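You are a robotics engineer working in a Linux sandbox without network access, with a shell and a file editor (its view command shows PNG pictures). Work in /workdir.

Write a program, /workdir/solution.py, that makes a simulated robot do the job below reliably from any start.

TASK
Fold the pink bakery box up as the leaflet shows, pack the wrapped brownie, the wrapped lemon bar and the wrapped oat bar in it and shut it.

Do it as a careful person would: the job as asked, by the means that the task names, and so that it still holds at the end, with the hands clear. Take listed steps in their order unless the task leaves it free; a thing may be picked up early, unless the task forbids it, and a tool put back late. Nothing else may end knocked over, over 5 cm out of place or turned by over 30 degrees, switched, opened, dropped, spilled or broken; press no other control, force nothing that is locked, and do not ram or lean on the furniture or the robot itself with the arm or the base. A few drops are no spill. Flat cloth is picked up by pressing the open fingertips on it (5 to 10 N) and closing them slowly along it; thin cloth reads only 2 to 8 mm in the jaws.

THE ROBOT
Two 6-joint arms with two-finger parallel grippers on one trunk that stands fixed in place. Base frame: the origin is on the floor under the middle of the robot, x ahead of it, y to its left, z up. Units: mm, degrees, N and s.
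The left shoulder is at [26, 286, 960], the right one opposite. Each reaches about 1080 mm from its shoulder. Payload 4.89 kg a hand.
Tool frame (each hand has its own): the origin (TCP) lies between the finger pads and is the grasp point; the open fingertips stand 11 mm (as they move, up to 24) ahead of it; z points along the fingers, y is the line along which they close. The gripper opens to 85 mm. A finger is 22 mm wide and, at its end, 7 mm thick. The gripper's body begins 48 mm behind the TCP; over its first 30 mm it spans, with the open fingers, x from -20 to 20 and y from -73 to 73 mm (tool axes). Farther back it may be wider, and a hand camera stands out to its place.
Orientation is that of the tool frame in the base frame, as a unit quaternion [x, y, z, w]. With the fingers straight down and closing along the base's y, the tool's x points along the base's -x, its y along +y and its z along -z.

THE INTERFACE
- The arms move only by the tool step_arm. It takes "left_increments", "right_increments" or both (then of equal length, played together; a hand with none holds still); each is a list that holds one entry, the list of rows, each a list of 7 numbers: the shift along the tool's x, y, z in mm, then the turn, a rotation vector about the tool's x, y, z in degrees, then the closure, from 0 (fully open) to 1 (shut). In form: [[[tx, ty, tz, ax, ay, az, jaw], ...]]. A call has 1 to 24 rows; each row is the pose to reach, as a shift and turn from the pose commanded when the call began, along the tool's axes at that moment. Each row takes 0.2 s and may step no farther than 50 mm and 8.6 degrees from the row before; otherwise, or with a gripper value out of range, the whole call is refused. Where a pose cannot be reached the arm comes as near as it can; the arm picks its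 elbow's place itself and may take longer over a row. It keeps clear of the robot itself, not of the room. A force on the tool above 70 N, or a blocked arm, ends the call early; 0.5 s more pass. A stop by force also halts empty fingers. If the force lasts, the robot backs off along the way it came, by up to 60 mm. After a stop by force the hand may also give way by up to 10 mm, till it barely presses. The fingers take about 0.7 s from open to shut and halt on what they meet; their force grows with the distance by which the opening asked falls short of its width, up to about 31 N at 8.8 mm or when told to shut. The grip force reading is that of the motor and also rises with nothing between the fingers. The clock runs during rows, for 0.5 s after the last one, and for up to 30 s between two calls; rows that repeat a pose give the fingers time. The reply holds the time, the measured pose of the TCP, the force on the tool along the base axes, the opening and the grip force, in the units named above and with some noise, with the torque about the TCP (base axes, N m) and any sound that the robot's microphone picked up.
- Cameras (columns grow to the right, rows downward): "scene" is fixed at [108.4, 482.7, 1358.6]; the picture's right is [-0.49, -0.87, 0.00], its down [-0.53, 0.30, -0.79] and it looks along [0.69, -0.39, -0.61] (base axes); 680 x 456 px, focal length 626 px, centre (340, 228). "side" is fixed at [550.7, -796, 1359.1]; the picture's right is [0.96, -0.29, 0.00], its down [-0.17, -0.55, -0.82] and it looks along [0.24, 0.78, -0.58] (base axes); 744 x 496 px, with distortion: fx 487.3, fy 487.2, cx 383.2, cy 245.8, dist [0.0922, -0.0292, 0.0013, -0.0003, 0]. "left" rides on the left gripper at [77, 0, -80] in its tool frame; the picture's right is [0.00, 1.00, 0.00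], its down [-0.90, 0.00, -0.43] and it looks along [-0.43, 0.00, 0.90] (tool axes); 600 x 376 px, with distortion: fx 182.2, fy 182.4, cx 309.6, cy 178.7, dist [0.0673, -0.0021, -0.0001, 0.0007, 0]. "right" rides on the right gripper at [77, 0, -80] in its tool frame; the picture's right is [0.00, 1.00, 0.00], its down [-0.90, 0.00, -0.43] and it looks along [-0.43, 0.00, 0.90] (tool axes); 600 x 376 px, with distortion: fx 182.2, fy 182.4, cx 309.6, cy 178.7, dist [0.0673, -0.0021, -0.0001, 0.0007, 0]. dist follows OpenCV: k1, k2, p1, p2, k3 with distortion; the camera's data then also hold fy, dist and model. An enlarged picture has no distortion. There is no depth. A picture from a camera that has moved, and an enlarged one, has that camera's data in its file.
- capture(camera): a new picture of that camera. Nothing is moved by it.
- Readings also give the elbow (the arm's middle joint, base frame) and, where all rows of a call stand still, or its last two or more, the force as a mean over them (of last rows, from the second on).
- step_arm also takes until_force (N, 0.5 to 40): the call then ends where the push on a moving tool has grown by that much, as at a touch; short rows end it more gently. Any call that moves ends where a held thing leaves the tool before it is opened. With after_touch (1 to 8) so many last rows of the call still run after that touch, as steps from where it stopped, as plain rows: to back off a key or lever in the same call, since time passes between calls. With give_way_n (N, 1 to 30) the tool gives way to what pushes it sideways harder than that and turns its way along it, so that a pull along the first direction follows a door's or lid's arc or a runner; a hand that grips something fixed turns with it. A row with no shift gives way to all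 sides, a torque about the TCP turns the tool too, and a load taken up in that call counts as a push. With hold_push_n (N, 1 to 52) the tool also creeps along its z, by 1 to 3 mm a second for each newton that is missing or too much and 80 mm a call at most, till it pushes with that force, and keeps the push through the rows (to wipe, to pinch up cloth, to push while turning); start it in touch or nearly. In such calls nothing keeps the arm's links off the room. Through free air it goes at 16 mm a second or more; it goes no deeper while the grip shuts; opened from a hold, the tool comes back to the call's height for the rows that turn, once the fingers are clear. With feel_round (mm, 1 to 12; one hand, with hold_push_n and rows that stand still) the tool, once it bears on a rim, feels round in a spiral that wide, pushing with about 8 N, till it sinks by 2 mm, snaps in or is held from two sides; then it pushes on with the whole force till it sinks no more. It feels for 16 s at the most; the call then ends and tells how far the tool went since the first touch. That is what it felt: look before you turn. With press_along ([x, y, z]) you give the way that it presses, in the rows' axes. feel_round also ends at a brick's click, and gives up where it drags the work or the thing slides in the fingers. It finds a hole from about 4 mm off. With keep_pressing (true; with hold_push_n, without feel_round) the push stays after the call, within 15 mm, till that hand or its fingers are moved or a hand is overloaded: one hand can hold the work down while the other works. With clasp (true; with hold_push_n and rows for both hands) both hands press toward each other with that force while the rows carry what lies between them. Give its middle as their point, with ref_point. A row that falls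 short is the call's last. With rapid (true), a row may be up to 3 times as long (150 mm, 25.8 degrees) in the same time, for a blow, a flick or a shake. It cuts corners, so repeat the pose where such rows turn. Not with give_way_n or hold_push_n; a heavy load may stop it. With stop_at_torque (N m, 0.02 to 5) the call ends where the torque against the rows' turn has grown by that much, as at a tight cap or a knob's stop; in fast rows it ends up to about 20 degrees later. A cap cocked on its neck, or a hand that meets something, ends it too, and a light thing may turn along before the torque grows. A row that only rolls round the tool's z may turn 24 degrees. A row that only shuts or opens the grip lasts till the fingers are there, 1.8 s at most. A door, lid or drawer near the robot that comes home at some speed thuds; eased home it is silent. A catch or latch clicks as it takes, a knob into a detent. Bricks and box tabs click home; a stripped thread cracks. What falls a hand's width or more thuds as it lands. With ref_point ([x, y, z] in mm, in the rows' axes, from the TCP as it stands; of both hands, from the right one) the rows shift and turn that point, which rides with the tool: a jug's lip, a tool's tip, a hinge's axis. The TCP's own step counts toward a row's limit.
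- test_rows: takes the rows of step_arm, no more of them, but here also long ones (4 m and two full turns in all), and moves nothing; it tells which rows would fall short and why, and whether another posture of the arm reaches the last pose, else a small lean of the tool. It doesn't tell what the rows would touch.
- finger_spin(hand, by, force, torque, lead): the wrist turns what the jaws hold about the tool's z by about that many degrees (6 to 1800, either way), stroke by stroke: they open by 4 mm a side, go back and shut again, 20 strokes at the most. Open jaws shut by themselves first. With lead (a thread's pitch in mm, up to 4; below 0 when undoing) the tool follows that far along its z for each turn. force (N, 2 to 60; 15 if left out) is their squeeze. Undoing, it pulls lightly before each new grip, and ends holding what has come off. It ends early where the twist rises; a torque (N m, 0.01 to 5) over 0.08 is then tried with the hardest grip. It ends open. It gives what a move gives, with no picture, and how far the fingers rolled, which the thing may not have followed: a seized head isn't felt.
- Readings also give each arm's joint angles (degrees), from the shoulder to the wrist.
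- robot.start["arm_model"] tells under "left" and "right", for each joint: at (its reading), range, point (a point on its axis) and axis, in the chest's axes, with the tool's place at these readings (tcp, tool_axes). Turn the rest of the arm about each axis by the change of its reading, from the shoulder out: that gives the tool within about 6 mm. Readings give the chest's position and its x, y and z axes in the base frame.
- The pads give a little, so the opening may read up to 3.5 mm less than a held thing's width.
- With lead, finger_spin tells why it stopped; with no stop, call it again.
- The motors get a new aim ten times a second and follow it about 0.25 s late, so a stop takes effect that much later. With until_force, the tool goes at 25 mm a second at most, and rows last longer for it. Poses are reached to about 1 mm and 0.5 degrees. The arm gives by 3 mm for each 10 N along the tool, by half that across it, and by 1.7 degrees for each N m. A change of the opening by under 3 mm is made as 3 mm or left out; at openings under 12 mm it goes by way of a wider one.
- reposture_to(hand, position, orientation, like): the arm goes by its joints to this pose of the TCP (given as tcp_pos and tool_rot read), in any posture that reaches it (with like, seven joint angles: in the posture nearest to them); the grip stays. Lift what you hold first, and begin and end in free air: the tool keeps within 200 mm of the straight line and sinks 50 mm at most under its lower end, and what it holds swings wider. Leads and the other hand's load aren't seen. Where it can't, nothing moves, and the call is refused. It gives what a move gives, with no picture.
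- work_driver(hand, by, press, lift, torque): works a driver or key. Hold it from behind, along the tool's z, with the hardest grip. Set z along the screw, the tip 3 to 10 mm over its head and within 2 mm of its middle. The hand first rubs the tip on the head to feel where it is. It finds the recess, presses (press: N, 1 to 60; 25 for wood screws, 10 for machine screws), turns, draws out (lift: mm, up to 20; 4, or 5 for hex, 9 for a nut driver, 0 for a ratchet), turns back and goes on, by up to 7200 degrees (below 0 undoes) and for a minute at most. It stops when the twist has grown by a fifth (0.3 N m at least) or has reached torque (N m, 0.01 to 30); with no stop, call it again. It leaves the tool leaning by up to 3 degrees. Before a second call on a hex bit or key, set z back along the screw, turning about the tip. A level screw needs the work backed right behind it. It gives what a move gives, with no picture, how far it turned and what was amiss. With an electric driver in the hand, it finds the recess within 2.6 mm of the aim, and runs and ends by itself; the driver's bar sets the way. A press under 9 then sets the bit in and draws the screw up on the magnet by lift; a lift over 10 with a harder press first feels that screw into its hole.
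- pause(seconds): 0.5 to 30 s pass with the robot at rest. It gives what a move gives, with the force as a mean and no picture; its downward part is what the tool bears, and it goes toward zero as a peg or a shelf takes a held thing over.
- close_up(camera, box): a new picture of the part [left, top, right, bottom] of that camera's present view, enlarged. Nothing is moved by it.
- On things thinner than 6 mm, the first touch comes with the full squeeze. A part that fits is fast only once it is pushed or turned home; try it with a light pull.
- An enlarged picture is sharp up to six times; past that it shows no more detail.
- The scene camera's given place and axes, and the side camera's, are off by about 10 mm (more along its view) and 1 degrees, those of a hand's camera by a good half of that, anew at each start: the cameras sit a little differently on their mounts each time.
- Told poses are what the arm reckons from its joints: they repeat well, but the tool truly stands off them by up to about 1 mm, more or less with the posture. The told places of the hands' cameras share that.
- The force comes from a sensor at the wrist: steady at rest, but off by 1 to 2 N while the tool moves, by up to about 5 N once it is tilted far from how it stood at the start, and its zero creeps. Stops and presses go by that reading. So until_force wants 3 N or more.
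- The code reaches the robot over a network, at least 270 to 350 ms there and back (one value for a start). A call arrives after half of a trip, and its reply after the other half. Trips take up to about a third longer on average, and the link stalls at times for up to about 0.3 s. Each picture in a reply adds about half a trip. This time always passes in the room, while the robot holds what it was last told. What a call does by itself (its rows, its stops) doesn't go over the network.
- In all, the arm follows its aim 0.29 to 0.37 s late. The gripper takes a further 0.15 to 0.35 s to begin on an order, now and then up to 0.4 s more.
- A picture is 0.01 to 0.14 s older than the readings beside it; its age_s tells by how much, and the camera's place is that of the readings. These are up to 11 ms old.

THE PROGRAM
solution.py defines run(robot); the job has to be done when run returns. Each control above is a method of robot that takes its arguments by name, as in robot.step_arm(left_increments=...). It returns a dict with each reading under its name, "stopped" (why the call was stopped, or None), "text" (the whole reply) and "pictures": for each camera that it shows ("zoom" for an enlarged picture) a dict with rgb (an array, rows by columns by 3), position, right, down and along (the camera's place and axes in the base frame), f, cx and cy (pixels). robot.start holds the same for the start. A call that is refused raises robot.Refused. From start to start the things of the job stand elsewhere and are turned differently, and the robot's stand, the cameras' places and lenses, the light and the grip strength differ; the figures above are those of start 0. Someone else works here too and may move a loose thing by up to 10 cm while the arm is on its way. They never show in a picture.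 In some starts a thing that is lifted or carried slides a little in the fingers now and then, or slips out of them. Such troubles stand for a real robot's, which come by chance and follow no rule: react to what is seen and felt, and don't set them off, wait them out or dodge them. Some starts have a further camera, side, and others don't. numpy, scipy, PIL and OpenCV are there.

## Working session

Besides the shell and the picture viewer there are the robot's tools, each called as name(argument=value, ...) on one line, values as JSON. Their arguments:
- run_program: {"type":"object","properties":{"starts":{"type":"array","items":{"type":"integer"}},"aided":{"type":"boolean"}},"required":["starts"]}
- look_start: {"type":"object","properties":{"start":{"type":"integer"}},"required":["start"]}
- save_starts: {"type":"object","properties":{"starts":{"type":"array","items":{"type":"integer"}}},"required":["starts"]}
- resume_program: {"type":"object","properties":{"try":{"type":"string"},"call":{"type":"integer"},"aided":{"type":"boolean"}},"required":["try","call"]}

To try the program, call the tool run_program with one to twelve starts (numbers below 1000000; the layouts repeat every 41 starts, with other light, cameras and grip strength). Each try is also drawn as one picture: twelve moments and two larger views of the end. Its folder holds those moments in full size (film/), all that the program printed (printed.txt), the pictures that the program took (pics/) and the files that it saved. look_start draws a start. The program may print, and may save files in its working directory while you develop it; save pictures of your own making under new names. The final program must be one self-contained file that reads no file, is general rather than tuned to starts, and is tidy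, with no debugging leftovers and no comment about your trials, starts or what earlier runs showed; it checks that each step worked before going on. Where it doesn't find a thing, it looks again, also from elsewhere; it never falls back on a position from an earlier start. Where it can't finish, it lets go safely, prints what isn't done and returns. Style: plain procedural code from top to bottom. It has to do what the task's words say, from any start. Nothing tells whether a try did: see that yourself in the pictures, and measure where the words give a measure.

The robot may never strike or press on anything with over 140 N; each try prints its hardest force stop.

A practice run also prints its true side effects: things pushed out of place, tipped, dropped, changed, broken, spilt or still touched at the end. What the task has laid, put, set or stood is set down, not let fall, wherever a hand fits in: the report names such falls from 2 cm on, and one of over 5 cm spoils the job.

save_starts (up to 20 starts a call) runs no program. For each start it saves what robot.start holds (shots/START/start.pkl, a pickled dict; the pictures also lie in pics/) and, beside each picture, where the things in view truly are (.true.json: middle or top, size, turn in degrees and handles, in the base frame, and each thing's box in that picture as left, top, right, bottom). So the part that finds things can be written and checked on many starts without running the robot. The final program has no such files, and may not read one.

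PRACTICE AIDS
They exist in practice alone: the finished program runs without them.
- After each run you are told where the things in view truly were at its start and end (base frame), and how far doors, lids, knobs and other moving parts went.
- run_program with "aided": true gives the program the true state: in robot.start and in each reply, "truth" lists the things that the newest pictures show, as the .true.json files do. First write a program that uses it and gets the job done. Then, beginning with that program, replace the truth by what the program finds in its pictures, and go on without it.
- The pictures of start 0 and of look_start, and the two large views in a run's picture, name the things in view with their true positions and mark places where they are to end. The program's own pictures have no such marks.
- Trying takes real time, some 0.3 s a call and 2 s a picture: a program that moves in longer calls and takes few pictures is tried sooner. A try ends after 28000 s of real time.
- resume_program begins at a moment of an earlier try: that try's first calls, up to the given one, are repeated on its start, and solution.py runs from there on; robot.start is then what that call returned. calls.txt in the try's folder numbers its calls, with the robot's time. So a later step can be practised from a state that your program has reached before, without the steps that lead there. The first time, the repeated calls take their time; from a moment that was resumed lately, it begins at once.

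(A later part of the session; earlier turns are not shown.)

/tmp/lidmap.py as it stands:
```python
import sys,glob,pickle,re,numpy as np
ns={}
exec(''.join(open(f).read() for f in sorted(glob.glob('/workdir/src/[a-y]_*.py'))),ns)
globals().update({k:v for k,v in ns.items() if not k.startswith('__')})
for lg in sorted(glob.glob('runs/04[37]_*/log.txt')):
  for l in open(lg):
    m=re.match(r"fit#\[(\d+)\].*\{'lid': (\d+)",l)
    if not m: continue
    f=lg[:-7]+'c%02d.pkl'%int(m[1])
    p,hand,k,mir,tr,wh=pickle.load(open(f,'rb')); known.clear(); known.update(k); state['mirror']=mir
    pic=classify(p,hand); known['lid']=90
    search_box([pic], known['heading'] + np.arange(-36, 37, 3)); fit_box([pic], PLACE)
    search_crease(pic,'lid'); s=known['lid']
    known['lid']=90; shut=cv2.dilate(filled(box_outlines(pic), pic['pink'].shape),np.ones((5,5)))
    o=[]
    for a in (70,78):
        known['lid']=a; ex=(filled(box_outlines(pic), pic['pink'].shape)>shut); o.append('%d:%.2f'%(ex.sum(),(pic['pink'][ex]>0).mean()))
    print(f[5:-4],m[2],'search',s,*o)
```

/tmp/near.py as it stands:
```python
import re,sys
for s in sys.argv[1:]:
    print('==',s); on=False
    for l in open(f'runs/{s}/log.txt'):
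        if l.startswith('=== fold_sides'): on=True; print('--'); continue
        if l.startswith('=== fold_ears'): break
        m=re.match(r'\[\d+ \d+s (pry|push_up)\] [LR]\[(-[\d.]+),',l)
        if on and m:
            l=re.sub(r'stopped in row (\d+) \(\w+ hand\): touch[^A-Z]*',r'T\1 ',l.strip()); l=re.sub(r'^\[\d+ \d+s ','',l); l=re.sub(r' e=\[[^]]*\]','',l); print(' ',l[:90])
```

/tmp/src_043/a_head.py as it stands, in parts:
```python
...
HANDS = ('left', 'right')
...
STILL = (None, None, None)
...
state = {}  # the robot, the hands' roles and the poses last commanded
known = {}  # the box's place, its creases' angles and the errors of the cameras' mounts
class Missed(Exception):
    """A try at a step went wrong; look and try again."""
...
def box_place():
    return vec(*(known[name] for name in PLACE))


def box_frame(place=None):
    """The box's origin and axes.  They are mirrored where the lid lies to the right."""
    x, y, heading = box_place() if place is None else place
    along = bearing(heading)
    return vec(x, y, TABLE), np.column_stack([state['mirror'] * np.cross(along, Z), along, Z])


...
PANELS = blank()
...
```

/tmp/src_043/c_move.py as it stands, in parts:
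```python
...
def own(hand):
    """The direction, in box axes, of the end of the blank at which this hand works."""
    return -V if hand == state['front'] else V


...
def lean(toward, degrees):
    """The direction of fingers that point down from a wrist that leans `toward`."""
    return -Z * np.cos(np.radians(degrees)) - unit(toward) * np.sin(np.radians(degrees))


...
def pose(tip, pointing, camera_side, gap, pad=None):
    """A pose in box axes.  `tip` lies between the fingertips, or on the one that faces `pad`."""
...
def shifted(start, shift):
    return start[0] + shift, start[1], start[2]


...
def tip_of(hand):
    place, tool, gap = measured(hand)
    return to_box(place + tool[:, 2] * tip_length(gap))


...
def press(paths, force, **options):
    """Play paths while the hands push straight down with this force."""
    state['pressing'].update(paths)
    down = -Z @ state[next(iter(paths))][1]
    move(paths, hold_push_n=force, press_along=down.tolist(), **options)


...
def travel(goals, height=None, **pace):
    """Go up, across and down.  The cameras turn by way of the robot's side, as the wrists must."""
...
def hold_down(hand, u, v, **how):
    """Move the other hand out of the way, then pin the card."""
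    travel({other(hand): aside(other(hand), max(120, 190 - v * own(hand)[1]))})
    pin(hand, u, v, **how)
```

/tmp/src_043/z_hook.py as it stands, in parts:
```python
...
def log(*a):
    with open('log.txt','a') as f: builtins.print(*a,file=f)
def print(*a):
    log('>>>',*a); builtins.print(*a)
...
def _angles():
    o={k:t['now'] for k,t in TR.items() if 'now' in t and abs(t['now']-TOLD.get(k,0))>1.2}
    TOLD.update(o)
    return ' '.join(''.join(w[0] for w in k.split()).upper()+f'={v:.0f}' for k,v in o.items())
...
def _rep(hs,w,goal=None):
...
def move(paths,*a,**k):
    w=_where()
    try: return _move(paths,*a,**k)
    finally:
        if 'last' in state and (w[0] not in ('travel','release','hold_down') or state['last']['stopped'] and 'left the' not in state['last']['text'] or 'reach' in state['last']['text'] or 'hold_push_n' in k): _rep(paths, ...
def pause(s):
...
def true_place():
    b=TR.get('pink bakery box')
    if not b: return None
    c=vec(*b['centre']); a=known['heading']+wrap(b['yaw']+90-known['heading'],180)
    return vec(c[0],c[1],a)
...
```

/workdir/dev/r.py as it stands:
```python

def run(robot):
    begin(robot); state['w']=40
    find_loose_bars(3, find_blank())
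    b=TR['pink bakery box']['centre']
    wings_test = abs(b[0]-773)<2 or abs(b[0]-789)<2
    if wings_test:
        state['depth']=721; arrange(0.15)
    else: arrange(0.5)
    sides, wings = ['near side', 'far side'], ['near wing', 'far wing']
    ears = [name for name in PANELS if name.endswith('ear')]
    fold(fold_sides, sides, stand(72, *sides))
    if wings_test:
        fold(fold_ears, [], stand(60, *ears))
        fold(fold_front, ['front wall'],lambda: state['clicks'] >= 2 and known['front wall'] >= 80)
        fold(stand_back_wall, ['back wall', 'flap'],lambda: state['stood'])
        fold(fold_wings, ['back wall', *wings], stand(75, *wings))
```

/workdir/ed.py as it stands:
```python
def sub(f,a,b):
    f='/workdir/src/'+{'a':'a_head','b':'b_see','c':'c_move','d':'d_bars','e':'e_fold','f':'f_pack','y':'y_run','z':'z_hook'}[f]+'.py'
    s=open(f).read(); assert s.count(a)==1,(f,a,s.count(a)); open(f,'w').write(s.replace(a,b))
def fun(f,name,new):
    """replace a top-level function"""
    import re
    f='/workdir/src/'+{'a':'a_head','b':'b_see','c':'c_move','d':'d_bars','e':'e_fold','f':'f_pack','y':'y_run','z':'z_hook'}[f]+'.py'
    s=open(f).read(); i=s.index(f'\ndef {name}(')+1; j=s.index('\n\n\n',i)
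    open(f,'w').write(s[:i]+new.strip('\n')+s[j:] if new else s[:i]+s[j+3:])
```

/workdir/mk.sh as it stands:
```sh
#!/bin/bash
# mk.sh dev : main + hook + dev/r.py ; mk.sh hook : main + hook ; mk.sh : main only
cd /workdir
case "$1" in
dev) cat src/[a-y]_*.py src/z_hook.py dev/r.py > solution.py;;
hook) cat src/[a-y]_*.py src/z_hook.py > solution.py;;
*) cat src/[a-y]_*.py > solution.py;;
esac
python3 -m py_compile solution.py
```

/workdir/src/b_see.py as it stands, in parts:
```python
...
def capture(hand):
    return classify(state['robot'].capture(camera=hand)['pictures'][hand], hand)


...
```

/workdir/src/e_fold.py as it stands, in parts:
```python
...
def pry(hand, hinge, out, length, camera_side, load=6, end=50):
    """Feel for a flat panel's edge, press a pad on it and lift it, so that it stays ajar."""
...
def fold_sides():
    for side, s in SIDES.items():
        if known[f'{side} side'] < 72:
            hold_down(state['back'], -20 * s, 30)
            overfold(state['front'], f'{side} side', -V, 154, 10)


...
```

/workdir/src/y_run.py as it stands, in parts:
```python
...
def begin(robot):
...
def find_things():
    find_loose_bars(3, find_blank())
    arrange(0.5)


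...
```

```bash
cd /workdir; timeout 500 python3 /tmp/lidmap.py; python3 /tmp/near.py 047_start79 | head -70
```

```text
043_start14/c43 88 search 88 912:0.00 218:0.00
043_start23/c43 88 search 88 739:0.07 182:0.00
043_start24/c43 88 search 88 904:0.04 192:0.01
043_start29/c48 85 search 88 713:0.04 198:0.00
043_start3/c46 88 search 88 1083:0.02 237:0.00
043_start35/c48 88 search 88 522:0.00 180:0.00
043_start4/c45 88 search 88 861:0.00 180:0.00
043_start6/c43 88 search 88 878:0.02 188:0.01
043_start7/c54 91 search 92 729:0.01 174:0.00
043_start8/c43 88 search 88 820:0.02 196:0.00
047_start103/c42 87 search 88 1092:0.04 212:0.00
047_start119/c42 88 search 88 571:0.08 159:0.01
047_start63/c53 87 search 88 970:0.01 206:0.00
047_start67/c50 88 search 88 983:0.01 209:0.00
047_start67/c51 91 search 92 184:0.00 39:0.00
047_start67/c52 82 search 80 1276:0.00 301:0.01
047_start67/c54 81 search 88 1143:0.00 204:0.00
047_start67/c55 86 search 92 180:0.00 43:0.00
047_start67/c56 82 search 80 1332:0.00 335:0.01
047_start67/c58 89 search 88 1098:0.01 185:0.00
047_start67/c59 90 search 88 188:0.00 37:0.00
047_start68/c47 77 search 88 1042:0.01 204:0.01
047_start68/c49 88 search 88 1030:0.03 203:0.00
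047_start69/c49 87 search 88 1079:0.01 201:0.00
047_start71/c47 88 search 92 792:0.03 214:0.00
047_start74/c47 87 search 88 938:0.01 212:0.00
047_start75/c47 87 search 92 1040:0.00 222:0.00
047_start77/c39 87 search 88 648:0.02 182:0.00
047_start79/c51 88 search 88 955:0.01 194:0.00
047_start79/c52 90 search 92 187:0.00 41:0.00
047_start79/c53 92 search 92 1213:0.00 284:0.00
047_start80/c44 88 search 88 1055:0.04 209:0.00
== 047_start79
--
  pry] R[-129.2,-23.9,-0.7] F=[2.6,-0.6,2.4] g=45.5/1.0
  pry] R[-129.4,-23.8,-0.7] F=[0.7,-2.0,2.2] g=45.5/0.6
  pry] R[-121.2,-23.8,-0.2] F=[-2.7,-1.6,1.8] g=45.5/1.0 T11 
  pry] R[-116.4,-24.9,-0.5] F=[-5.6,-0.8,3.6] g=45.5/3.5  LS=-2
  pry] R[-109.6,-25.6,47.8] F=[0.6,-0.5,-0.5] g=44.9/0.1
  push_up] R[-134.3,-26.0,53.3] F=[1.0,-0.9,-0.7] g=44.9/0.2
  push_up] R[-129.1,-25.3,8.2] F=[0.0,-0.9,-0.4] g=44.9/0.0
  push_up] R[-40.3,-24.9,23.0] F=[0.2,-0.9,-0.1] g=26.9/0.0
--
  pry] R[-130.2,-25.5,-0.7] F=[-0.3,-1.6,3.5] g=45.3/0.0
  pry] R[-130.0,-25.2,-0.6] F=[-0.1,-1.3,2.0] g=45.3/0.1
  pry] R[-121.3,-25.5,-0.4] F=[-2.3,-1.3,2.4] g=45.5/0.4 T12 
  pry] R[-116.7,-25.4,-0.7] F=[-6.5,-2.7,4.4] g=45.5/3.4
  pry] R[-110.1,-24.5,47.8] F=[0.7,-0.7,0.0] g=44.9/0.1
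  push_up] R[-135.3,-24.7,53.3] F=[0.8,-0.9,0.0] g=44.9/0.2
  push_up] R[-129.0,-25.1,8.2] F=[0.4,-1.3,0.5] g=44.9/0.1
  push_up] R[-40.7,-24.4,22.7] F=[0.3,-0.8,0.0] g=25.3/0.0
--
  pry] R[-130.6,-24.8,0.0] F=[0.5,-0.7,0.1] g=45.3/0.0 T9 
  pry] R[-130.2,-24.8,-0.4] F=[0.1,-0.7,1.0] g=45.3/0.1
  pry] R[-121.3,-25.3,-0.5] F=[-2.4,-2.3,1.8] g=45.3/0.5 T12 
  pry] R[-116.1,-25.0,0.1] F=[-5.9,-2.6,3.6] g=43.2/6.7
  pry] R[-109.0,-25.1,48.3] F=[0.7,-0.6,0.0] g=44.9/0.2  LS=1
  push_up] R[-134.6,-24.4,53.2] F=[1.2,-0.8,-0.2] g=44.9/0.0
  push_up] R[-128.2,-24.8,8.7] F=[0.1,-0.7,0.2] g=44.9/0.1
  push_up] R[-40.1,-24.4,23.2] F=[0.5,-0.5,-0.2] g=26.9/0.0
--
  pry] R[-131.6,-25.5,-0.4] F=[0.7,-0.6,0.8] g=45.3/0.1 T9 LS=-1
  pry] R[-128.6,-25.0,-0.6] F=[-0.6,0.9,3.1] g=45.3/0.4
  pry] R[-122.7,-25.9,-0.6] F=[-5.0,-1.6,5.5] g=43.7/4.1 T10 
  pry] R[-117.0,-25.1,-0.6] F=[-5.9,-2.6,6.1] g=46.7/7.9  LS=1
  pry] R[-112.1,-24.3,49.6] F=[0.8,-0.4,0.1] g=44.9/0.0  LS=17
  push_up] R[-135.7,-24.3,55.2] F=[0.9,-0.9,0.3] g=44.9/0.0
  push_up] R[-129.6,-24.9,10.7] F=[0.1,-0.5,0.2] g=44.9/0.0
  push_up] R[-41.2,-24.5,25.0] F=[0.1,-0.6,0.5] g=25.5/0.2
--
  pry] R[-130.7,-25.0,3.5] F=[0.0,-1.1,0.7] g=45.3/0.0 T8 LS=13
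  pry] R[-130.6,-25.4,3.4] F=[0.0,-1.3,1.6] g=45.3/0.0
  pry] R[-118.7,-25.4,2.8] F=[-3.2,-1.9,1.5] g=45.5/1.2 T15 
  pry] R[-116.3,-25.5,3.4] F=[-10.9,-2.1,2.5] g=46.7/6.1  LS=15
  pry] R[-107.4,-24.8,51.9] F=[0.2,-0.5,0.3] g=45.3/0.0  LS=23
  push_up] R[-134.1,-24.8,53.5] F=[0.8,-0.8,0.1] g=45.3/0.0
  push_up] R[-128.8,-24.9,8.9] F=[-0.3,-0.6,0.5] g=45.3/0.1
  push_up] R[-40.9,-25.0,28.7] F=[-5.3,-1.5,11.6] g=26.0/3.1  LFE=-19 LS=144 LBE=-19
```

```bash
cd /workdir; python3 /tmp/prystat.py | cut -c1-120 | head -70; grep -n -A4 '=== fold_sides' runs/047_start79/log.txt | cut -c1-170 | head -40
```

```text
fold_front 37 ok F [ 8.9  9.3  9.8 11.5] adv [0.3 0.8 1.1 1.2] multi 0
    ok  F=9.5 Fz=1.0 adv=0.9 table=1.9 felt=-174.5 g=47.5 n=1 036_start7
    ok  F=9.6 Fz=2.8 adv=0.9 table=1.7 felt=-174.5 g=47.5 n=1 037_start7
    ok  F=9.3 Fz=1.6 adv=0.3 table=1.5 felt=-173.8 g=46.1 n=1 038_start1
    ok  F=9.9 Fz=0.6 adv=0.9 table=2.2 felt=-174.2 g=47.3 n=1 038_start12
    ok  F=9.9 Fz=0.7 adv=1.0 table=2.1 felt=-173.1 g=47.2 n=1 038_start13
    ok  F=8.9 Fz=1.8 adv=0.9 table=2.2 felt=-173.9 g=46.7 n=1 038_start16
    ok  F=9.7 Fz=3.2 adv=1.1 table=3.2 felt=-174.7 g=47.5 n=1 038_start2
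    ok  F=9.8 Fz=1.3 adv=0.8 table=2.7 felt=-174.7 g=46.0 n=1 038_start35
    ok  F=9.3 Fz=0.8 adv=0.8 table=2.1 felt=-174.5 g=47.9 n=1 038_start5
    ok  F=9.2 Fz=1.0 adv=1.1 table=2.0 felt=-175.4 g=46.8 n=1 038_start9
    ok  F=9.5 Fz=0.5 adv=0.9 table=2.5 felt=-174.3 g=46.4 n=1 043_start14
    ok  F=9.9 Fz=1.9 adv=1.1 table=2.2 felt=-173.7 g=47.2 n=1 043_start4
    ok  F=9.6 Fz=2.6 adv=0.9 table=1.9 felt=-174.6 g=47.5 n=1 043_start7
    ok  F=9.5 Fz=2.7 adv=0.6 table=2.0 felt=-173.6 g=46.8 n=1 046_start58
    ok  F=8.9 Fz=0.5 adv=0.8 table=2.5 felt=-174.2 g=46.8 n=1 047_start103
    ok  F=9.3 Fz=1.1 adv=0.6 table=2.9 felt=-174.2 g=46.5 n=1 047_start63
    ok  F=9.2 Fz=0.8 adv=0.7 table=2.4 felt=-173.8 g=46.7 n=1 047_start67
    ok  F=9.4 Fz=-0.8 adv=0.8 table=2.0 felt=-173.8 g=47.6 n=1 047_start68
    ok  F=9.7 Fz=-0.1 adv=1.1 table=2.4 felt=-174.5 g=47.2 n=1 047_start69
    ok  F=9.3 Fz=-1.0 adv=1.0 table=2.2 felt=-174.1 g=47.2 n=1 047_start71
    ok  F=9.7 Fz=1.2 adv=0.6 table=2.3 felt=-174.6 g=46.4 n=1 047_start74
    ok  F=9.8 Fz=1.1 adv=0.6 table=2.0 felt=-173.6 g=46.8 n=1 047_start80
side far 39 ok F [12.6 13.4 14.3 16.8] adv [0.9 1.7 2.2 2.5] multi 3
side near 50 ok F [ 5.9 10.8 12.  15.8] adv [1.2 2.2 2.7 6. ] multi 5
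    BAD F=14.3 Fz=8.2 adv=2.2 table=1.9 felt=-129.7 g=49.3 n=3 045_start62
    BAD F=14.7 Fz=3.1 adv=1.0 table=1.3 felt=-130.7 g=47.2 n=1 045_start78
    BAD F=14.8 Fz=2.4 adv=0.8 table=1.5 felt=-130.6 g=46.8 n=1 046_start78
    BAD F=10.4 Fz=2.6 adv=2.7 table=2.5 felt=-121.3 g=47.2 n=1 047_start103
    BAD F=14.3 Fz=2.6 adv=0.8 table=0.6 felt=-130.5 g=47.7 n=1 047_start119
    BAD F=15.8 Fz=4.1 adv=1.1 table=0.0 felt=-129.7 g=47.6 n=1 047_start63
    BAD F=9.9 Fz=2.6 adv=3.3 table=3.0 felt=-119.8 g=46.5 n=1 047_start63
    BAD F=13.1 Fz=9.3 adv=1.8 table=1.6 felt=-129.2 g=49.6 n=2 047_start68
    ok  F=6.5 Fz=4.5 adv=6.0 table=-1.3 felt=-123.2 g=45.9 n=1 047_start77
    BAD F=5.6 Fz=3.6 adv=4.8 table=-0.7 felt=-121.2 g=45.5 n=1 047_start79
    BAD F=6.5 Fz=4.4 adv=4.6 table=-0.7 felt=-121.3 g=45.5 n=1 047_start79
    BAD F=5.9 Fz=3.6 adv=5.2 table=0.0 felt=-121.3 g=43.2 n=1 047_start79
    ok  F=5.9 Fz=6.1 adv=5.7 table=-0.4 felt=-122.7 g=46.7 n=1 047_start79
stand_back_wall 34 ok F [12.5 12.6 13.8 15.7] adv [0.8 1.3 1.7 2. ] multi 0
wing far 34 ok F [12.4 13.5 14.6 17.4] adv [1.  1.5 1.9 2. ] multi 5
wing near 35 ok F [11.7 12.3 13.4 16.3] adv [0.9 1.5 2.1 3.1] multi 0
    BAD F=14.8 Fz=2.4 adv=0.8 table=1.9 felt=-117.6 g=46.7 n=1 046_start51
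12:=== fold_sides at call 24 t=58
13-[27 68s pin] L[20.3,30.5,7.7] F=[-0.6,0.6,2.4] g=45.3/0.0  
14-[28 71s pin] L[21.4,30.2,7.1] F=[-6.8,3.9,34.4] g=46.7/9.6  
15-[30 78s pry] R[-129.2,-23.9,-0.7] F=[2.6,-0.6,2.4] g=45.5/1.0  
16-[31 79s pry] R[-129.4,-23.8,-0.7] F=[0.7,-2.0,2.2] g=45.5/0.6  
--
45:=== fold_sides at call 74 t=203
46-[77 213s pin] L[20.6,30.0,8.1] F=[-0.2,0.4,0.7] g=44.9/0.1  
47-[78 216s pin] L[21.2,30.1,7.2] F=[-5.3,2.5,35.2] g=46.5/9.7  
48-[80 222s pry] R[-130.2,-25.5,-0.7] F=[-0.3,-1.6,3.5] g=45.3/0.0  
49-[81 224s pry] R[-130.0,-25.2,-0.6] F=[-0.1,-1.3,2.0] g=45.3/0.1  
--
66:=== fold_sides at call 104 t=289
67-[107 299s pin] L[19.1,29.2,8.4] F=[-0.3,0.1,-0.3] g=44.9/0.0  
68-[108 302s pin] L[20.0,29.0,7.3] F=[-6.4,0.5,35.1] g=46.5/10.0  
69-[110 309s pry] R[-130.6,-24.8,0.0] e=[0,0,2] F=[0.5,-0.7,0.1] g=45.3/0.0 stopped in row 9 (right hand): touch; the commanded pose now 
70-[111 310s pry] R[-130.2,-24.8,-0.4] F=[0.1,-0.7,1.0] g=45.3/0.1  
--
87:=== fold_sides at call 134 t=376
88-[137 386s pin] L[19.4,29.8,8.9] F=[-0.3,0.5,0.0] g=45.3/0.1  
89-[138 389s pin] L[21.4,28.9,6.6] F=[-4.8,2.6,33.3] g=46.7/8.0  
90-[140 395s pry] R[-131.6,-25.5,-0.4] F=[0.7,-0.6,0.8] g=45.3/0.1 stopped in row 9 (right hand): touch; the commanded pose now LS=-1
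91-[141 397s pry] R[-128.6,-25.0,-0.6] F=[-0.6,0.9,3.1] g=45.3/0.4  
--
108:=== fold_sides at call 166 t=467
109-[169 477s pin] L[18.4,29.9,9.3] F=[-0.0,0.6,0.1] g=44.9/0.0  
110-[170 480s pin] L[19.5,29.4,6.9] F=[-7.7,3.4,35.3] g=47.1/12.1  
111-[172 486s pry] R[-130.7,-25.0,3.5] e=[0,0,6] F=[0.0,-1.1,0.7] g=45.3/0.0 stopped in row 8 (right hand): touch; the commanded pose now LS=13
112-[173 487s pry] R[-130.6,-25.4,3.4] F=[0.0,-1.3,1.6] g=45.3/0.0  
```

```bash
cd /workdir; cat mkr.py; for s in 79 77 63 103; do grep -m1 '=== fold_sides' runs/047_start$s/log.txt; grep -m1 -B3 '=== fold_sides' runs/047_start$s/log.txt | cut -c1-150 | head -3; done; ls runs/047_start79 | head -80 | tr '\n' ' '
```

```text
# mkr.py try call 'code'  -> dev/r.py
import pickle,sys,numpy as np
tr,call,code=sys.argv[1:4]
k,s=pickle.load(open(f'runs/{tr}/st{call}.pkl','rb'))
st=pickle.load(open('shots/3/start.pkl','rb'))
body='\n'.join('    '+l for l in code.split('\n'))
open('dev/r.py','w').write(f'''
def run(robot):
    robot.start.setdefault('arm_model',{st['arm_model']!r})
    begin(robot); _truth(robot.start)
    k,s=pickle.loads({pickle.dumps((k,s))!r})
    known.update(k); state.update(s)
{body}
''')
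=== fold_sides at call 24 t=58
[20 52s slide_box] R[-109.1,-95.3,4.3] e=[3,-1,0] F=[6.4,-3.3,14.5] g=49.9/3.4 L[-130.9,332.9,3.4] e=[3,-1,-1] F=[5.4,-2.2,13.7] g=49.9/2.9  
fit#[9] q=0.94 [701.2, -109.1, 89.5] err=[1.2, -1.1, 0.5]   
fit#[9] q=0.94 [701.2, -109.1, 89.5] err=[1.2, -1.1, 0.5]   
=== fold_sides at call 24 t=56
[20 50s slide_box] R[-104.1,-87.4,3.4] e=[3,-2,1] F=[5.2,-2.8,14.2] g=50.7/3.4 L[-129.1,340.0,1.9] e=[2,-1,-1] F=[6.1,-3.7,12.7] g=52.2/3.4  
fit#[9] q=0.93 [702.6, -112.2, 89.5] err=[0.6, -0.2, 0.5]   
fit#[9] q=0.93 [702.6, -112.2, 89.5] err=[0.6, -0.2, 0.5]   
=== fold_sides at call 48 t=102
[45 97s slide_box] R[-30.8,-45.9,4.7] e=[1,-2,0] F=[-0.9,-5.7,9.4] g=50.8/2.8 L[191.2,319.2,4.3] F=[-2.7,2.3,10.3] g=49.9/3.7  
fit#[13] q=0.94 [690.3, -117.8, 93.8] err=[0.3, 0.2, -0.2]   
fit#[13] q=0.94 [690.4, -117.7, 93.8] err=[0.4, 0.3, -0.2]   
=== fold_sides at call 25 t=57
[21 52s slide_box] R[-89.9,-79.2,4.2] e=[3,-3,0] F=[5.3,-6.2,14.3] g=51.5/2.6 L[144.4,284.6,3.6] F=[-5.3,3.8,13.0] g=52.0/4.8  
fit#[9] q=0.93 [695.7, -109.4, 93.1] err=[0.7, 0.6, 0.1]   
fit#[9] q=0.93 [695.7, -109.4, 93.1] err=[0.7, 0.6, 0.1]   
c01.pkl c02.pkl c03.pkl c04.pkl c05.pkl c06.pkl c07.pkl c08.pkl c09.pkl c11.pkl c12.pkl c14.pkl c15.pkl c17.pkl c18.pkl c20.pkl c21.pkl c23.pkl c25.pkl c27.pkl c29.pkl c31.pkl c33.pkl c34.pkl c35.pkl c36.pkl c37.pkl c38.pkl c39.pkl c40.pkl c41.pkl c42.pkl c43.pkl c44.pkl c45.pkl c46.pkl c47.pkl c48.pkl c51.pkl c52.pkl c53.pkl calls.txt f02.jpg f08.jpg f09.jpg f11.jpg f12.jpg f14.jpg f15.jpg f17.jpg f18.jpg f20.jpg f21.jpg f23.jpg f25.jpg f27.jpg f29.jpg f31.jpg f33.jpg f38.jpg f43.jpg f48.jpg f51.jpg f52.jpg f53.jpg film film.png log.txt pics printed.txt s10_fold_sides.png s13_fold_sides.png s16_fold_sides.png s19_fold_sides.png s22_fold_sides.png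 s24_fold_ears.png s26_fold_front.png s28_stand_back_wall.png s30_fold_wings.png s32_fold_flap.png 
```

```bash
cd /workdir; cat > /tmp/e1.py <<'EOF'
from ed import *
fun('c','pin','''
def pin(hand, u, v, z=3, tilt=30, force=35, brace=0):
    """Hold the card down with open fingertips, drawn along u by `brace`, till they next move."""
    at = lambda above: pose((u, v, z + above), lean(own(hand), tilt), own(hand), 45)
    raised = max(0, v - 86.6) * np.tan(np.radians(np.clip(known['back wall'], 0, 50)))
    travel({hand: at(17 + raised)})
    move({hand: [at(5)]}, mm=8)
    braced = shifted(state[hand], brace * box_frame()[1] @ U)
    press({hand: [STILL] * 6 + [braced] * (3 if brace else 0)}, force, keep_pressing=True)
    if abs(tip_of(hand)[2] - z - 4) > 7:
        raise Missed('the holding hand did not come down on the card')
''')
sub('e',"hold_down(state['back'], -20 * s, 30)","hold_down(state['back'], -20 * s, 30, brace=min(0, 4 * s))")
sub('z',"_rep(paths,w,paths)","_rep(HANDS if w[0]=='pry' and state.get('both') else paths,w,None if state.get('both') else paths)")
EOF
PYTHONPATH=/workdir python3 /tmp/e1.py
cat > dev/r.py <<'EOF'
def run(robot):
    begin(robot); state['both']=1
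    find_things()
    log('=== fold_sides')
    try:
        hold_down(state['back'], 20, 30, brace=-4)
        capture(state['front']); log('box',np.round(true_place()-box_place(),1))
        hinge,out=PANELS['near side']['crease'],PANELS['near side']['out']
        pry(state['front'],hinge,out,53.3,-V)
        capture(state['front']); log('box',np.round(true_place()-box_place(),1),_angles())
    except Missed as e: log('MISSED',e)
EOF
./mk.sh dev
```

```text
(no output)
```

run_program(starts=[79,77,63,103], aided=true)

```text
start 79: the program ran to its end; ended at 98 s after 37 calls; force stops 0; side effects: bake box is still touched; picture: runs/048_start79/film.png
truly, at the start (base frame, mm): pink bakery box middle [806.0, -151.0, 741.0], turned -3.0 degrees; wrapped brownie middle [911.0, -420.0, 749.0], turned 149.0 degrees; pink bakery box inside top [806.0, -149.0, 743.0], turned -3.0 degrees; wrapped lemon bar middle [775.0, -482.0, 749.0], turned 163.0 degrees; wrapped oat bar middle [904.0, 288.0, 749.0], turned 111.0 degrees; pink bakery box left lid wing middle [710.0, 79.0, 741.0], turned to 0.0 degrees (shut 90.0, open 0.0); pink bakery box left front ear middle [682.0, -257.0, 741.0], turned to -0.0 degrees (shut 90.0, open 0.0); pink bakery box left back ear middle [694.0, -32.0, 741.0], turned to 0.0 degrees (shut 90.0, open 0.0); pink bakery box inner wall middle [797.0, -323.0, 741.0], turned to -0.0 degrees (shut 90.0, open 0.0); pink bakery box lid flap middle [822.0, 173.0, 741.0], turned to 0.0 degrees (shut 90.0, open 0.0); pink bakery box lid middle [817.0, 70.0, 741.0], turned to 0.0 degrees (shut 90.0, open 0.0); pink bakery box wall top middle [798.0, -294.0, 741.0], turned to -0.0 degrees (shut 90.0, open 0.0);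 pink bakery box front wall middle [800.0, -264.0, 741.0], turned to -0.0 degrees (shut 90.0, open 0.0); pink bakery box left side middle [688.0, -145.0, 741.0], turned to 0.0 degrees (shut 90.0, open 0.0); pink bakery box back wall middle [811.0, -38.0, 741.0], turned to -0.0 degrees (shut 90.0, open 0.0); pink bakery box right lid wing middle [925.0, 68.0, 741.0], turned to 0.0 degrees (shut 90.0, open 0.0)
truly, at the end (base frame, mm): pink bakery box middle [701.0, -107.0, 741.0], turned 0.0 degrees; wrapped brownie middle [911.0, -420.0, 749.0], turned 149.0 degrees; pink bakery box inside top [701.0, -106.0, 743.0], turned 0.0 degrees; wrapped lemon bar middle [775.0, -482.0, 749.0], turned 163.0 degrees; wrapped oat bar middle [904.0, 288.0, 749.0], turned 111.0 degrees; pink bakery box left side middle [584.0, -107.0, 749.0], turned to 16.1 degrees (shut 90.0, open 0.0); pink bakery box back wall middle [702.0, 6.0, 742.0], turned to 0.0 degrees (shut 90.0, open 0.0); pink bakery box left front ear middle [584.0, -219.0, 749.0], turned to 0.0 degrees (shut 90.0, open 0.0); pink bakery box right side middle [819.0, -108.0, 742.0], turned to 0.0 degrees (shut 90.0, open 0.0); pink bakery box right back ear middle [820.0, 5.0, 742.0], turned to 0.0 degrees (shut 90.0, open 0.0); pink bakery box left back ear middle [585.0, 6.0, 749.0], turned to 0.0 degrees (shut 90.0, open 0.0); pink bakery box front wall middle [701.0, -221.0, 742.0], turned to 0.0 degrees (shut 90.0, open 0.0); pink bakery box wall top middle [701.0, -251.0, 742.0], turned to -0.0 degrees (shut 90.0, open 0.0); pink bakery box lid middle [702.0, 114.0, 742.0], turned to -0.0 degrees (shut 90.0, open 0.0); pink bakery box right front ear middle [819.0, -220.0, 742.0], turned to 0.0 degrees (shut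 90.0, open 0.0); pink bakery box inner wall middle [701.0, -280.0, 742.0], turned to 0.0 degrees (shut 90.0, open 0.0)
truly, parts that move: pink bakery box left lid wing turns from 90 (shut) to 0 (open) degrees: 0 at the start, 0 to 0.1 on the way, 0.1 at the end; pink bakery box left front ear turns from 90 (shut) to 0 (open) degrees: -0 at the start, -0 to -0 on the way, 0 at the end; pink bakery box left back ear turns from 90 (shut) to 0 (open) degrees: 0 at the start, 0 to 0 on the way, 0 at the end; pink bakery box inner wall turns from 90 (shut) to 0 (open) degrees: -0 at the start, -0 to -0 on the way, 0 at the end; pink bakery box lid flap turns from 90 (shut) to 0 (open) degrees: 0 at the start, 0 to 0 on the way, 0 at the end; pink bakery box lid turns from 90 (shut) to 0 (open) degrees: 0 at the start, -0.1 to 0 on the way, -0 at the end; pink bakery box wall top turns from 90 (shut) to 0 (open) degrees: -0 at the start, -0 to -0 on the way, -0 at the end; pink bakery box front wall turns from 90 (shut) to 0 (open) degrees: -0 at the start, -0 to -0 on the way, 0 at the end

start 77: the program ran to its end; ended at 95 s after 38 calls; force stops 0; side effects: bake box is still touched; picture: runs/048_start77/film.png
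truly, at the start (base frame, mm): pink bakery box middle [802.0, -159.0, 741.0], turned -3.0 degrees; wrapped brownie middle [714.0, -438.0, 749.0], turned 87.0 degrees; pink bakery box inside top [802.0, -157.0, 743.0], turned -3.0 degrees; wrapped lemon bar middle [965.0, -415.0, 749.0], turned 106.0 degrees; wrapped oat bar middle [881.0, 334.0, 749.0], turned 95.0 degrees; pink bakery box left lid wing middle [707.0, 72.0, 741.0], turned to 0.0 degrees (shut 90.0, open 0.0); pink bakery box left back ear middle [690.0, -40.0, 741.0], turned to 0.0 degrees (shut 90.0, open 0.0); pink bakery box left front ear middle [678.0, -265.0, 741.0], turned to -0.0 degrees (shut 90.0, open 0.0); pink bakery box lid middle [814.0, 62.0, 741.0], turned to 0.0 degrees (shut 90.0, open 0.0); pink bakery box left side middle [684.0, -152.0, 741.0], turned to 0.0 degrees (shut 90.0, open 0.0); pink bakery box lid flap middle [820.0, 165.0, 741.0], turned to 0.0 degrees (shut 90.0, open 0.0); pink bakery box back wall middle [808.0, -46.0, 741.0], turned to -0.0 degrees (shut 90.0, open 0.0); pink bakery box inner wall middle [792.0, -331.0, 741.0], turned to -0.0 degrees (shut 90.0, open 0.0); pink bakery box wall top middle [794.0, -302.0, 741.0], turned to -0.0 degrees (shut 90.0, open 0.0); pink bakery box front wall middle [796.0, -272.0, 741.0], turned to -0.0 degrees (shut 90.0, open 0.0)
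truly, at the end (base frame, mm): pink bakery box middle [700.0, -109.0, 741.0], turned 0.0 degrees; wrapped brownie middle [714.0, -438.0, 749.0], turned 87.0 degrees; pink bakery box inside top [700.0, -108.0, 743.0], turned 0.0 degrees; wrapped lemon bar middle [965.0, -415.0, 749.0], turned 106.0 degrees; wrapped oat bar middle [881.0, 334.0, 749.0], turned 95.0 degrees; pink bakery box left side middle [584.0, -109.0, 750.0], turned to 19.0 degrees (shut 90.0, open 0.0); pink bakery box back wall middle [701.0, 4.0, 741.0], turned to 0.0 degrees (shut 90.0, open 0.0); pink bakery box left front ear middle [583.0, -221.0, 750.0], turned to 0.0 degrees (shut 90.0, open 0.0); pink bakery box right side middle [819.0, -110.0, 742.0], turned to 0.0 degrees (shut 90.0, open 0.0); pink bakery box right back ear middle [819.0, 3.0, 742.0], turned to 0.0 degrees (shut 90.0, open 0.0); pink bakery box left back ear middle [584.0, 4.0, 750.0], turned to 0.0 degrees (shut 90.0, open 0.0); pink bakery box front wall middle [700.0, -223.0, 742.0], turned to 0.0 degrees (shut 90.0, open 0.0); pink bakery box wall top middle [700.0, -252.0, 742.0], turned to -0.0 degrees (shut 90.0, open 0.0); pink bakery box lid middle [701.0, 112.0, 741.0], turned to -0.0 degrees (shut 90.0, open 0.0); pink bakery box right front ear middle [818.0, -222.0, 742.0], turned to 0.0 degrees (shut 90.0, open 0.0); pink bakery box inner wall middle [700.0, -282.0, 742.0], turned to 0.0 degrees (shut 90.0, open 0.0)
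truly, parts that move: pink bakery box left lid wing turns from 90 (shut) to 0 (open) degrees: 0 at the start, 0 to 0.1 on the way, 0.1 at the end; pink bakery box left back ear turns from 90 (shut) to 0 (open) degrees: 0 at the start, 0 to 0 on the way, 0 at the end; pink bakery box left front ear turns from 90 (shut) to 0 (open) degrees: -0 at the start, -0 to -0 on the way, 0 at the end; pink bakery box lid turns from 90 (shut) to 0 (open) degrees: 0 at the start, 0 to 0 on the way, -0 at the end; pink bakery box left side turns from 90 (shut) to 0 (open) degrees: 0 at the start, -0.9 to 19 on the way, 19 at the end; pink bakery box lid flap turns from 90 (shut) to 0 (open) degrees: 0 at the start, 0 to 0 on the way, -0 at the end; pink bakery box back wall turns from 90 (shut) to 0 (open) degrees: -0 at the start, -0 to -0 on the way, 0 at the end; pink bakery box inner wall turns from 90 (shut) to 0 (open) degrees: -0 at the start, -0 to -0 on the way, 0 at the end

start 63: the program ran to its end; ended at 152 s after 67 calls; force stops 0; side effects: bake box is still touched; picture: runs/048_start63/film.png
truly, at the start (base frame, mm): pink bakery box middle [699.0, -182.0, 741.0], turned 29.0 degrees; wrapped brownie middle [605.0, -554.0, 749.0], turned -60.0 degrees; pink bakery box inside top [698.0, -180.0, 743.0], turned 29.0 degrees; wrapped lemon bar middle [776.0, -450.0, 749.0], turned -28.0 degrees; wrapped oat bar middle [820.0, 253.0, 749.0], turned -107.0 degrees; pink bakery box lid middle [590.0, 11.0, 741.0], turned to -0.0 degrees (shut 90.0, open 0.0); pink bakery box right lid wing middle [682.0, 67.0, 741.0], turned to 0.0 degrees (shut 90.0, open 0.0); pink bakery box back wall middle [643.0, -83.0, 741.0], turned to -0.0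 degrees (shut 90.0, open 0.0); pink bakery box right back ear middle [746.0, -26.0, 741.0], turned to 0.0 degrees (shut 90.0, open 0.0); pink bakery box lid flap middle [540.0, 101.0, 741.0], turned to 0.0 degrees (shut 90.0, open 0.0); pink bakery box left lid wing middle [495.0, -39.0, 741.0], turned to 0.0 degrees (shut 90.0, open 0.0); pink bakery box left back ear middle [541.0, -141.0, 741.0], turned to 0.0 degrees (shut 90.0, open 0.0); pink bakery box right side middle [802.0, -124.0, 741.0], turned to 0.0 degrees (shut 90.0, open 0.0); pink bakery box left side middle [595.0, -240.0, 741.0], turned to 0.0 degrees (shut 90.0, open 0.0); pink bakery box left front ear middle [651.0, -338.0, 741.0], turned to -0.0 degrees (shut 90.0, open 0.0); pink bakery box front wall middle [754.0, -281.0, 741.0], turned to -0.0 degrees (shut 90.0, open 0.0)
truly, at the end (base frame, mm): pink bakery box middle [703.0, -108.0, 741.0], turned 0.0 degrees; wrapped brownie middle [605.0, -554.0, 749.0], turned -60.0 degrees; pink bakery box inside top [703.0, -106.0, 743.0], turned 0.0 degrees; wrapped lemon bar middle [776.0, -450.0, 749.0], turned -28.0 degrees; wrapped oat bar middle [870.0, 296.0, 749.0], turned -108.0 degrees; pink bakery box left side middle [586.0, -108.0, 750.0], turned to 17.5 degrees (shut 90.0, open 0.0); pink bakery box back wall middle [702.0, 6.0, 741.0], turned to 0.0 degrees (shut 90.0, open 0.0); pink bakery box left front ear middle [586.0, -221.0, 749.0], turned to 0.0 degrees (shut 90.0, open 0.0); pink bakery box right side middle [821.0, -107.0, 742.0], turned to 0.0 degrees (shut 90.0, open 0.0); pink bakery box right back ear middle [820.0, 5.0, 742.0], turned to 0.0 degrees (shut 90.0, open 0.0); pink bakery box left back ear middle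 [585.0, 4.0, 749.0], turned to 0.0 degrees (shut 90.0, open 0.0); pink bakery box front wall middle [703.0, -221.0, 742.0], turned to 0.0 degrees (shut 90.0, open 0.0); pink bakery box wall top middle [703.0, -251.0, 742.0], turned to -0.0 degrees (shut 90.0, open 0.0); pink bakery box lid middle [702.0, 114.0, 741.0], turned to -0.0 degrees (shut 90.0, open 0.0); pink bakery box right front ear middle [821.0, -220.0, 742.0], turned to 0.0 degrees (shut 90.0, open 0.0); pink bakery box inner wall middle [704.0, -280.0, 742.0], turned to 0.0 degrees (shut 90.0, open 0.0)
truly, parts that move: pink bakery box lid turns from 90 (shut) to 0 (open) degrees: -0 at the start, -0 to -0 on the way, -0 at the end; pink bakery box right lid wing turns from 90 (shut) to 0 (open) degrees: 0 at the start, 0 to 0 on the way, 0 at the end; pink bakery box back wall turns from 90 (shut) to 0 (open) degrees: -0 at the start, -0 to -0 on the way, 0 at the end; pink bakery box right back ear turns from 90 (shut) to 0 (open) degrees: 0 at the start, 0 to 0 on the way, 0 at the end; pink bakery box lid flap turns from 90 (shut) to 0 (open) degrees: 0 at the start, 0 to 0 on the way, 0 at the end; pink bakery box left lid wing turns from 90 (shut) to 0 (open) degrees: 0 at the start, 0 to 0 on the way, 0 at the end; pink bakery box left back ear turns from 90 (shut) to 0 (open) degrees: 0 at the start, 0 to 0 on the way, 0 at the end; pink bakery box right side turns from 90 (shut) to 0 (open) degrees: 0 at the start, 0 to 0 on the way, 0 at the end

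start 103: the program ran to its end; ended at 91 s after 36 calls; force stops 0; side effects: bake box is still touched; picture: runs/048_start103/film.png
truly, at the start (base frame, mm): pink bakery box middle [730.0, -130.0, 741.0], turned 31.0 degrees; wrapped brownie middle [641.0, -402.0, 749.0], turned 135.0 degrees; pink bakery box inside top [729.0, -128.0, 743.0], turned 31.0 degrees; wrapped lemon bar middle [946.0, -366.0, 749.0], turned -29.0 degrees; wrapped oat bar middle [668.0, 384.0, 749.0], turned -138.0 degrees; pink bakery box left front ear middle [686.0, -287.0, 741.0], turned to -0.0 degrees (shut 90.0, open 0.0); pink bakery box left side middle [628.0, -190.0, 741.0], turned to 0.0 degrees (shut 90.0, open 0.0); pink bakery box front wall middle [787.0, -227.0, 741.0], turned to -0.0 degrees (shut 90.0, open 0.0); pink bakery box lid middle [617.0, 61.0, 741.0], turned to -0.0 degrees (shut 90.0, open 0.0); pink bakery box wall top middle [803.0, -253.0, 741.0], turned to -0.0 degrees (shut 90.0, open 0.0); pink bakery box lid flap middle [564.0, 150.0, 741.0], turned to 0.0 degrees (shut 90.0, open 0.0); pink bakery box inner wall middle [818.0, -278.0, 741.0], turned to -0.0 degrees (shut 90.0, open 0.0); pink bakery box right lid wing middle [708.0, 119.0, 741.0], turned to 0.0 degrees (shut 90.0, open 0.0); pink bakery box left back ear middle [571.0, -93.0, 741.0], turned to 0.0 degrees (shut 90.0, open 0.0); pink bakery box left lid wing middle [522.0, 9.0, 741.0], turned to 0.0 degrees (shut 90.0, open 0.0); pink bakery box back wall middle [672.0, -32.0, 741.0], turned to -0.0 degrees (shut 90.0, open 0.0)
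truly, at the end (base frame, mm): pink bakery box middle [697.0, -111.0, 741.0], turned 4.0 degrees; wrapped brownie middle [641.0, -402.0, 749.0], turned 135.0 degrees; pink bakery box inside top [696.0, -110.0, 743.0], turned 4.0 degrees; wrapped lemon bar middle [946.0, -366.0, 749.0], turned -29.0 degrees; wrapped oat bar middle [668.0, 384.0, 749.0], turned -138.0 degrees; pink bakery box left side middle [580.0, -119.0, 749.0], turned to 17.1 degrees (shut 90.0, open 0.0); pink bakery box back wall middle [689.0, 2.0, 741.0], turned to 0.0 degrees (shut 90.0, open 0.0); pink bakery box left front ear middle [587.0, -231.0, 749.0], turned to 0.0 degrees (shut 90.0, open 0.0); pink bakery box right side middle [815.0, -104.0, 742.0], turned to 0.0 degrees (shut 90.0, open 0.0); pink bakery box right back ear middle [807.0, 8.0, 742.0], turned to 0.0 degrees (shut 90.0, open 0.0); pink bakery box left back ear middle [573.0, -6.0, 749.0], turned to 0.0 degrees (shut 90.0, open 0.0); pink bakery box front wall middle [704.0, -224.0, 742.0], turned to 0.0 degrees (shut 90.0, open 0.0); pink bakery box wall top middle [706.0, -254.0, 742.0], turned to -0.0 degrees (shut 90.0, open 0.0); pink bakery box lid middle [683.0, 109.0, 741.0], turned to -0.0 degrees (shut 90.0, open 0.0); pink bakery box right front ear middle [821.0, -216.0, 742.0], turned to 0.0 degrees (shut 90.0, open 0.0); pink bakery box inner wall middle [707.0, -284.0, 742.0], turned to 0.0 degrees (shut 90.0, open 0.0)
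truly, parts that move: pink bakery box left front ear turns from 90 (shut) to 0 (open) degrees: -0 at the start, -0 to -0 on the way, 0 at the end; pink bakery box left side turns from 90 (shut) to 0 (open) degrees: 0 at the start, 0 to 17.1 on the way, 17.1 at the end; pink bakery box front wall turns from 90 (shut) to 0 (open) degrees: -0 at the start, -0 to -0 on the way, 0 at the end; pink bakery box lid turns from 90 (shut) to 0 (open) degrees: -0 at the start, -0 to -0 on the way, -0 at the end; pink bakery box wall top turns from 90 (shut) to 0 (open) degrees: -0 at the start, -0 to -0 on the way, -0 at the end; pink bakery box lid flap turns from 90 (shut) to 0 (open) degrees: 0 at the start, 0 to 0 on the way, 0 at the end; pink bakery box inner wall turns from 90 (shut) to 0 (open) degrees: -0 at the start, -0 to -0 on the way, 0 at the end; pink bakery box right lid wing turns from 90 (shut) to 0 (open) degrees: 0 at the start, 0 to 0 on the way, 0 at the end
```

```bash
cd /workdir; for s in 79 77 63 103; do echo == $s; sed -n '/=== fold_sides/,$p' runs/048_start$s/log.txt | sed -E 's/stopped in row ([0-9]+)[^A-Z]*/T\1 /; s/^\[[0-9]+ [0-9]+s //' | cut -c1-150; done
```

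```text
== 79
=== fold_sides
pin] L[21.3,30.3,8.2] F=[-0.4,0.5,-0.2] g=45.3/0.1  
pin] L[19.9,29.6,6.3] F=[-5.4,4.1,35.0] g=47.6/14.5  
box [-1.   0.1  0.3]
pry] L[19.5,29.8,6.8] F=[-3.2,1.1,34.8] g=44.9/9.3 R[-130.6,-24.8,-0.3] F=[0.1,-0.6,-0.3] g=45.3/0.1 T9 LS=-2
pry] L[19.6,29.8,6.8] F=[-2.9,0.9,34.6] g=44.9/9.4 R[-129.9,-25.2,-0.6] F=[0.0,-1.8,1.3] g=45.3/0.2  
pry] L[19.7,29.9,6.7] F=[-3.4,2.0,34.6] g=44.9/9.2 R[-122.0,-25.2,0.1] F=[-2.6,-1.4,2.5] g=44.9/1.3 T11 
pry] L[20.3,29.9,6.7] F=[-0.8,1.3,33.8] g=44.9/9.0 R[-120.0,-25.3,-0.8] F=[-13.6,-2.3,6.3] g=46.5/10.7  
pry] L[21.1,30.2,6.6] F=[0.7,1.4,34.1] g=44.9/8.8 R[-109.7,-25.1,49.1] F=[0.4,-0.4,-0.4] g=45.5/0.0  LS=16
box [1.  1.1 0.3] 
== 77
=== fold_sides
pin] L[19.4,29.8,8.8] F=[-0.8,-1.1,0.2] g=44.8/0.0  
pin] L[18.6,29.6,6.6] F=[-1.3,-0.0,35.0] g=46.6/7.9  
box [0.1 0.9 0.3]
pry] L[18.5,29.5,6.6] F=[-1.6,0.3,34.9] g=47.4/8.0 R[-131.2,-25.7,-0.6] F=[-0.3,-0.1,-0.5] g=45.1/0.1  
pry] L[18.5,29.5,6.6] F=[-1.1,-0.1,34.4] g=47.4/8.2 R[-131.3,-25.3,0.4] F=[-0.3,-0.6,-0.1] g=45.1/0.0  
pry] L[18.5,29.5,6.6] F=[-1.4,0.4,34.5] g=47.4/8.4 R[-122.0,-25.2,0.1] F=[-1.3,-0.5,-0.9] g=45.5/0.2 T13 
pry] L[18.9,29.6,6.6] F=[0.9,0.1,34.1] g=47.4/8.8 R[-120.2,-25.5,-0.9] F=[-14.4,-2.3,1.2] g=46.6/8.5  
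pry] L[19.4,29.5,6.3] F=[1.7,-0.4,33.5] g=47.7/10.2 R[-108.6,-25.2,48.8] F=[0.3,-0.1,0.1] g=44.0/0.0  LS=19
box [1.1 0.9 0.3] 
== 63
=== fold_sides
pin] L[19.1,30.2,7.9] F=[-0.2,0.2,1.7] g=44.9/0.0  
pin] L[18.5,30.2,7.3] F=[1.3,-0.6,33.3] g=46.7/8.5  
box [-0.  -0.4 -0.1]
pry] L[18.5,30.2,7.3] F=[-0.3,0.3,33.8] g=46.7/9.5 R[-130.0,-25.1,2.9] F=[0.1,0.1,0.4] g=45.3/0.0 T8 
pry] L[18.5,30.2,7.3] F=[-0.3,0.4,34.2] g=46.7/9.1 R[-130.6,-25.0,2.5] F=[-1.2,-0.1,1.9] g=45.5/0.8  
pry] L[18.5,30.2,7.3] F=[0.0,0.1,34.0] g=46.7/9.1 R[-121.0,-25.4,2.6] F=[-2.3,-0.4,2.3] g=45.5/1.6 T13 
pry] L[18.6,30.2,7.3] F=[0.8,0.2,33.2] g=46.7/8.3 R[-119.7,-25.4,2.4] F=[-13.6,-2.3,4.8] g=47.6/7.8  
pry] L[19.0,30.1,7.1] F=[1.9,-0.3,33.3] g=47.1/9.3 R[-109.5,-25.3,51.1] F=[0.3,0.2,-0.6] g=45.3/0.1  LS=18
box [ 1.  -0.4 -0.1] 
== 103
=== fold_sides
pin] L[19.0,30.3,9.0] F=[1.3,-0.6,-1.0] g=44.8/0.1  
pin] L[18.2,29.8,6.7] F=[0.3,1.7,33.7] g=48.5/8.5  
box [0.  0.3 0.4]
pry] L[18.1,29.7,6.7] F=[-0.6,2.0,33.9] g=48.5/8.5 R[-130.1,-23.8,2.7] F=[0.1,-0.0,0.5] g=45.2/0.2 T8 
pry] L[18.1,29.7,6.7] F=[-0.4,1.7,33.8] g=48.5/8.7 R[-130.6,-25.3,2.4] F=[-0.9,-0.8,4.5] g=45.5/0.8  
pry] L[18.1,29.7,6.7] F=[-0.8,1.8,33.7] g=48.5/8.8 R[-121.6,-25.4,2.0] F=[-1.9,-1.3,3.3] g=45.5/0.6 T12 
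pry] L[18.1,29.7,6.7] F=[0.1,1.3,32.8] g=48.5/8.1 R[-120.1,-25.3,2.1] F=[-12.8,-1.7,5.9] g=48.0/6.9  
pry] L[18.5,29.7,6.7] F=[0.4,1.9,32.8] g=48.5/8.5 R[-109.9,-24.9,50.7] F=[0.1,-0.2,0.1] g=45.2/0.1  LS=17
box [1.  0.3 0.4] 
```

```bash
cd /workdir; python3 - <<'EOF'
import re,glob,collections,numpy as np
D=collections.defaultdict(list)
for f in glob.glob('runs/04[37]_*/log.txt'):
    st='';n=0
    for l in open(f):
        if l.startswith('==='): st=l.split()[1]; n=0
        m=re.match(r'\[\d+ \d+s pin\] ([LR])\[([-\d.]+),([-\d.]+),([-\d.]+)\].*?F=\[([-\d.]+),([-\d.]+),([-\d.]+)\]',l)
        if m and float(m[7])>15:
            D[st,round(float(m[2])/10),round(float(m[3])/15)*15].append([float(m[i]) for i in (5,6,7)])
for k,v in sorted(D.items()):
    v=np.array(v); print(k,len(v),'Fu',np.percentile(v[:,0],[0,50,100]),'Fv',np.percentile(v[:,1],[0,50,100]))
EOF
```

```text
('fold_ears', 0, -120) 22 Fu [-8.   -4.65 -1.2 ] Fv [-0.9  2.4  5.2]
('fold_ears', 0, 45) 22 Fu [-7.1 -4.9 -3.1] Fv [-0.6  1.6  3.7]
('fold_flap', 0, 0) 22 Fu [-7.4  -5.15 -2.  ] Fv [-3.7   0.05  1.7 ]
('fold_flap', 0, 180) 23 Fu [-7.2 -4.4 -1.3] Fv [-4.1 -1.7  0.1]
('fold_front', 0, 15) 22 Fu [-8.6 -4.9 -3.5] Fv [-0.5  1.2  3.5]
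('fold_sides', -2, 30) 22 Fu [-6.5 -4.7 -2.3] Fv [-1.4   1.55  4.5 ]
('fold_sides', 2, 30) 32 Fu [-7.7  -5.35 -2.6 ] Fv [-0.8   1.55  5.  ]
('fold_wings', 0, 180) 22 Fu [-7.6 -4.4 -2.1] Fv [-6.   -2.15  0.9 ]
('shut_lid', 0, -90) 23 Fu [-4.4 -1.5  1.7] Fv [-10.8  -3.5  -1.6]
('stand_back_wall', 0, 0) 22 Fu [-6.8  -4.45 -1.2 ] Fv [-3.2   0.55  1.7 ]
('stand_back_wall', 0, 180) 20 Fu [-7.5 -5.  -2.8] Fv [-5.3 -2.4  0. ]
('stand_back_wall', 0, 195) 2 Fu [-2.6 -2.2 -1.8] Fv [-4.8 -2.3  0.2]
```

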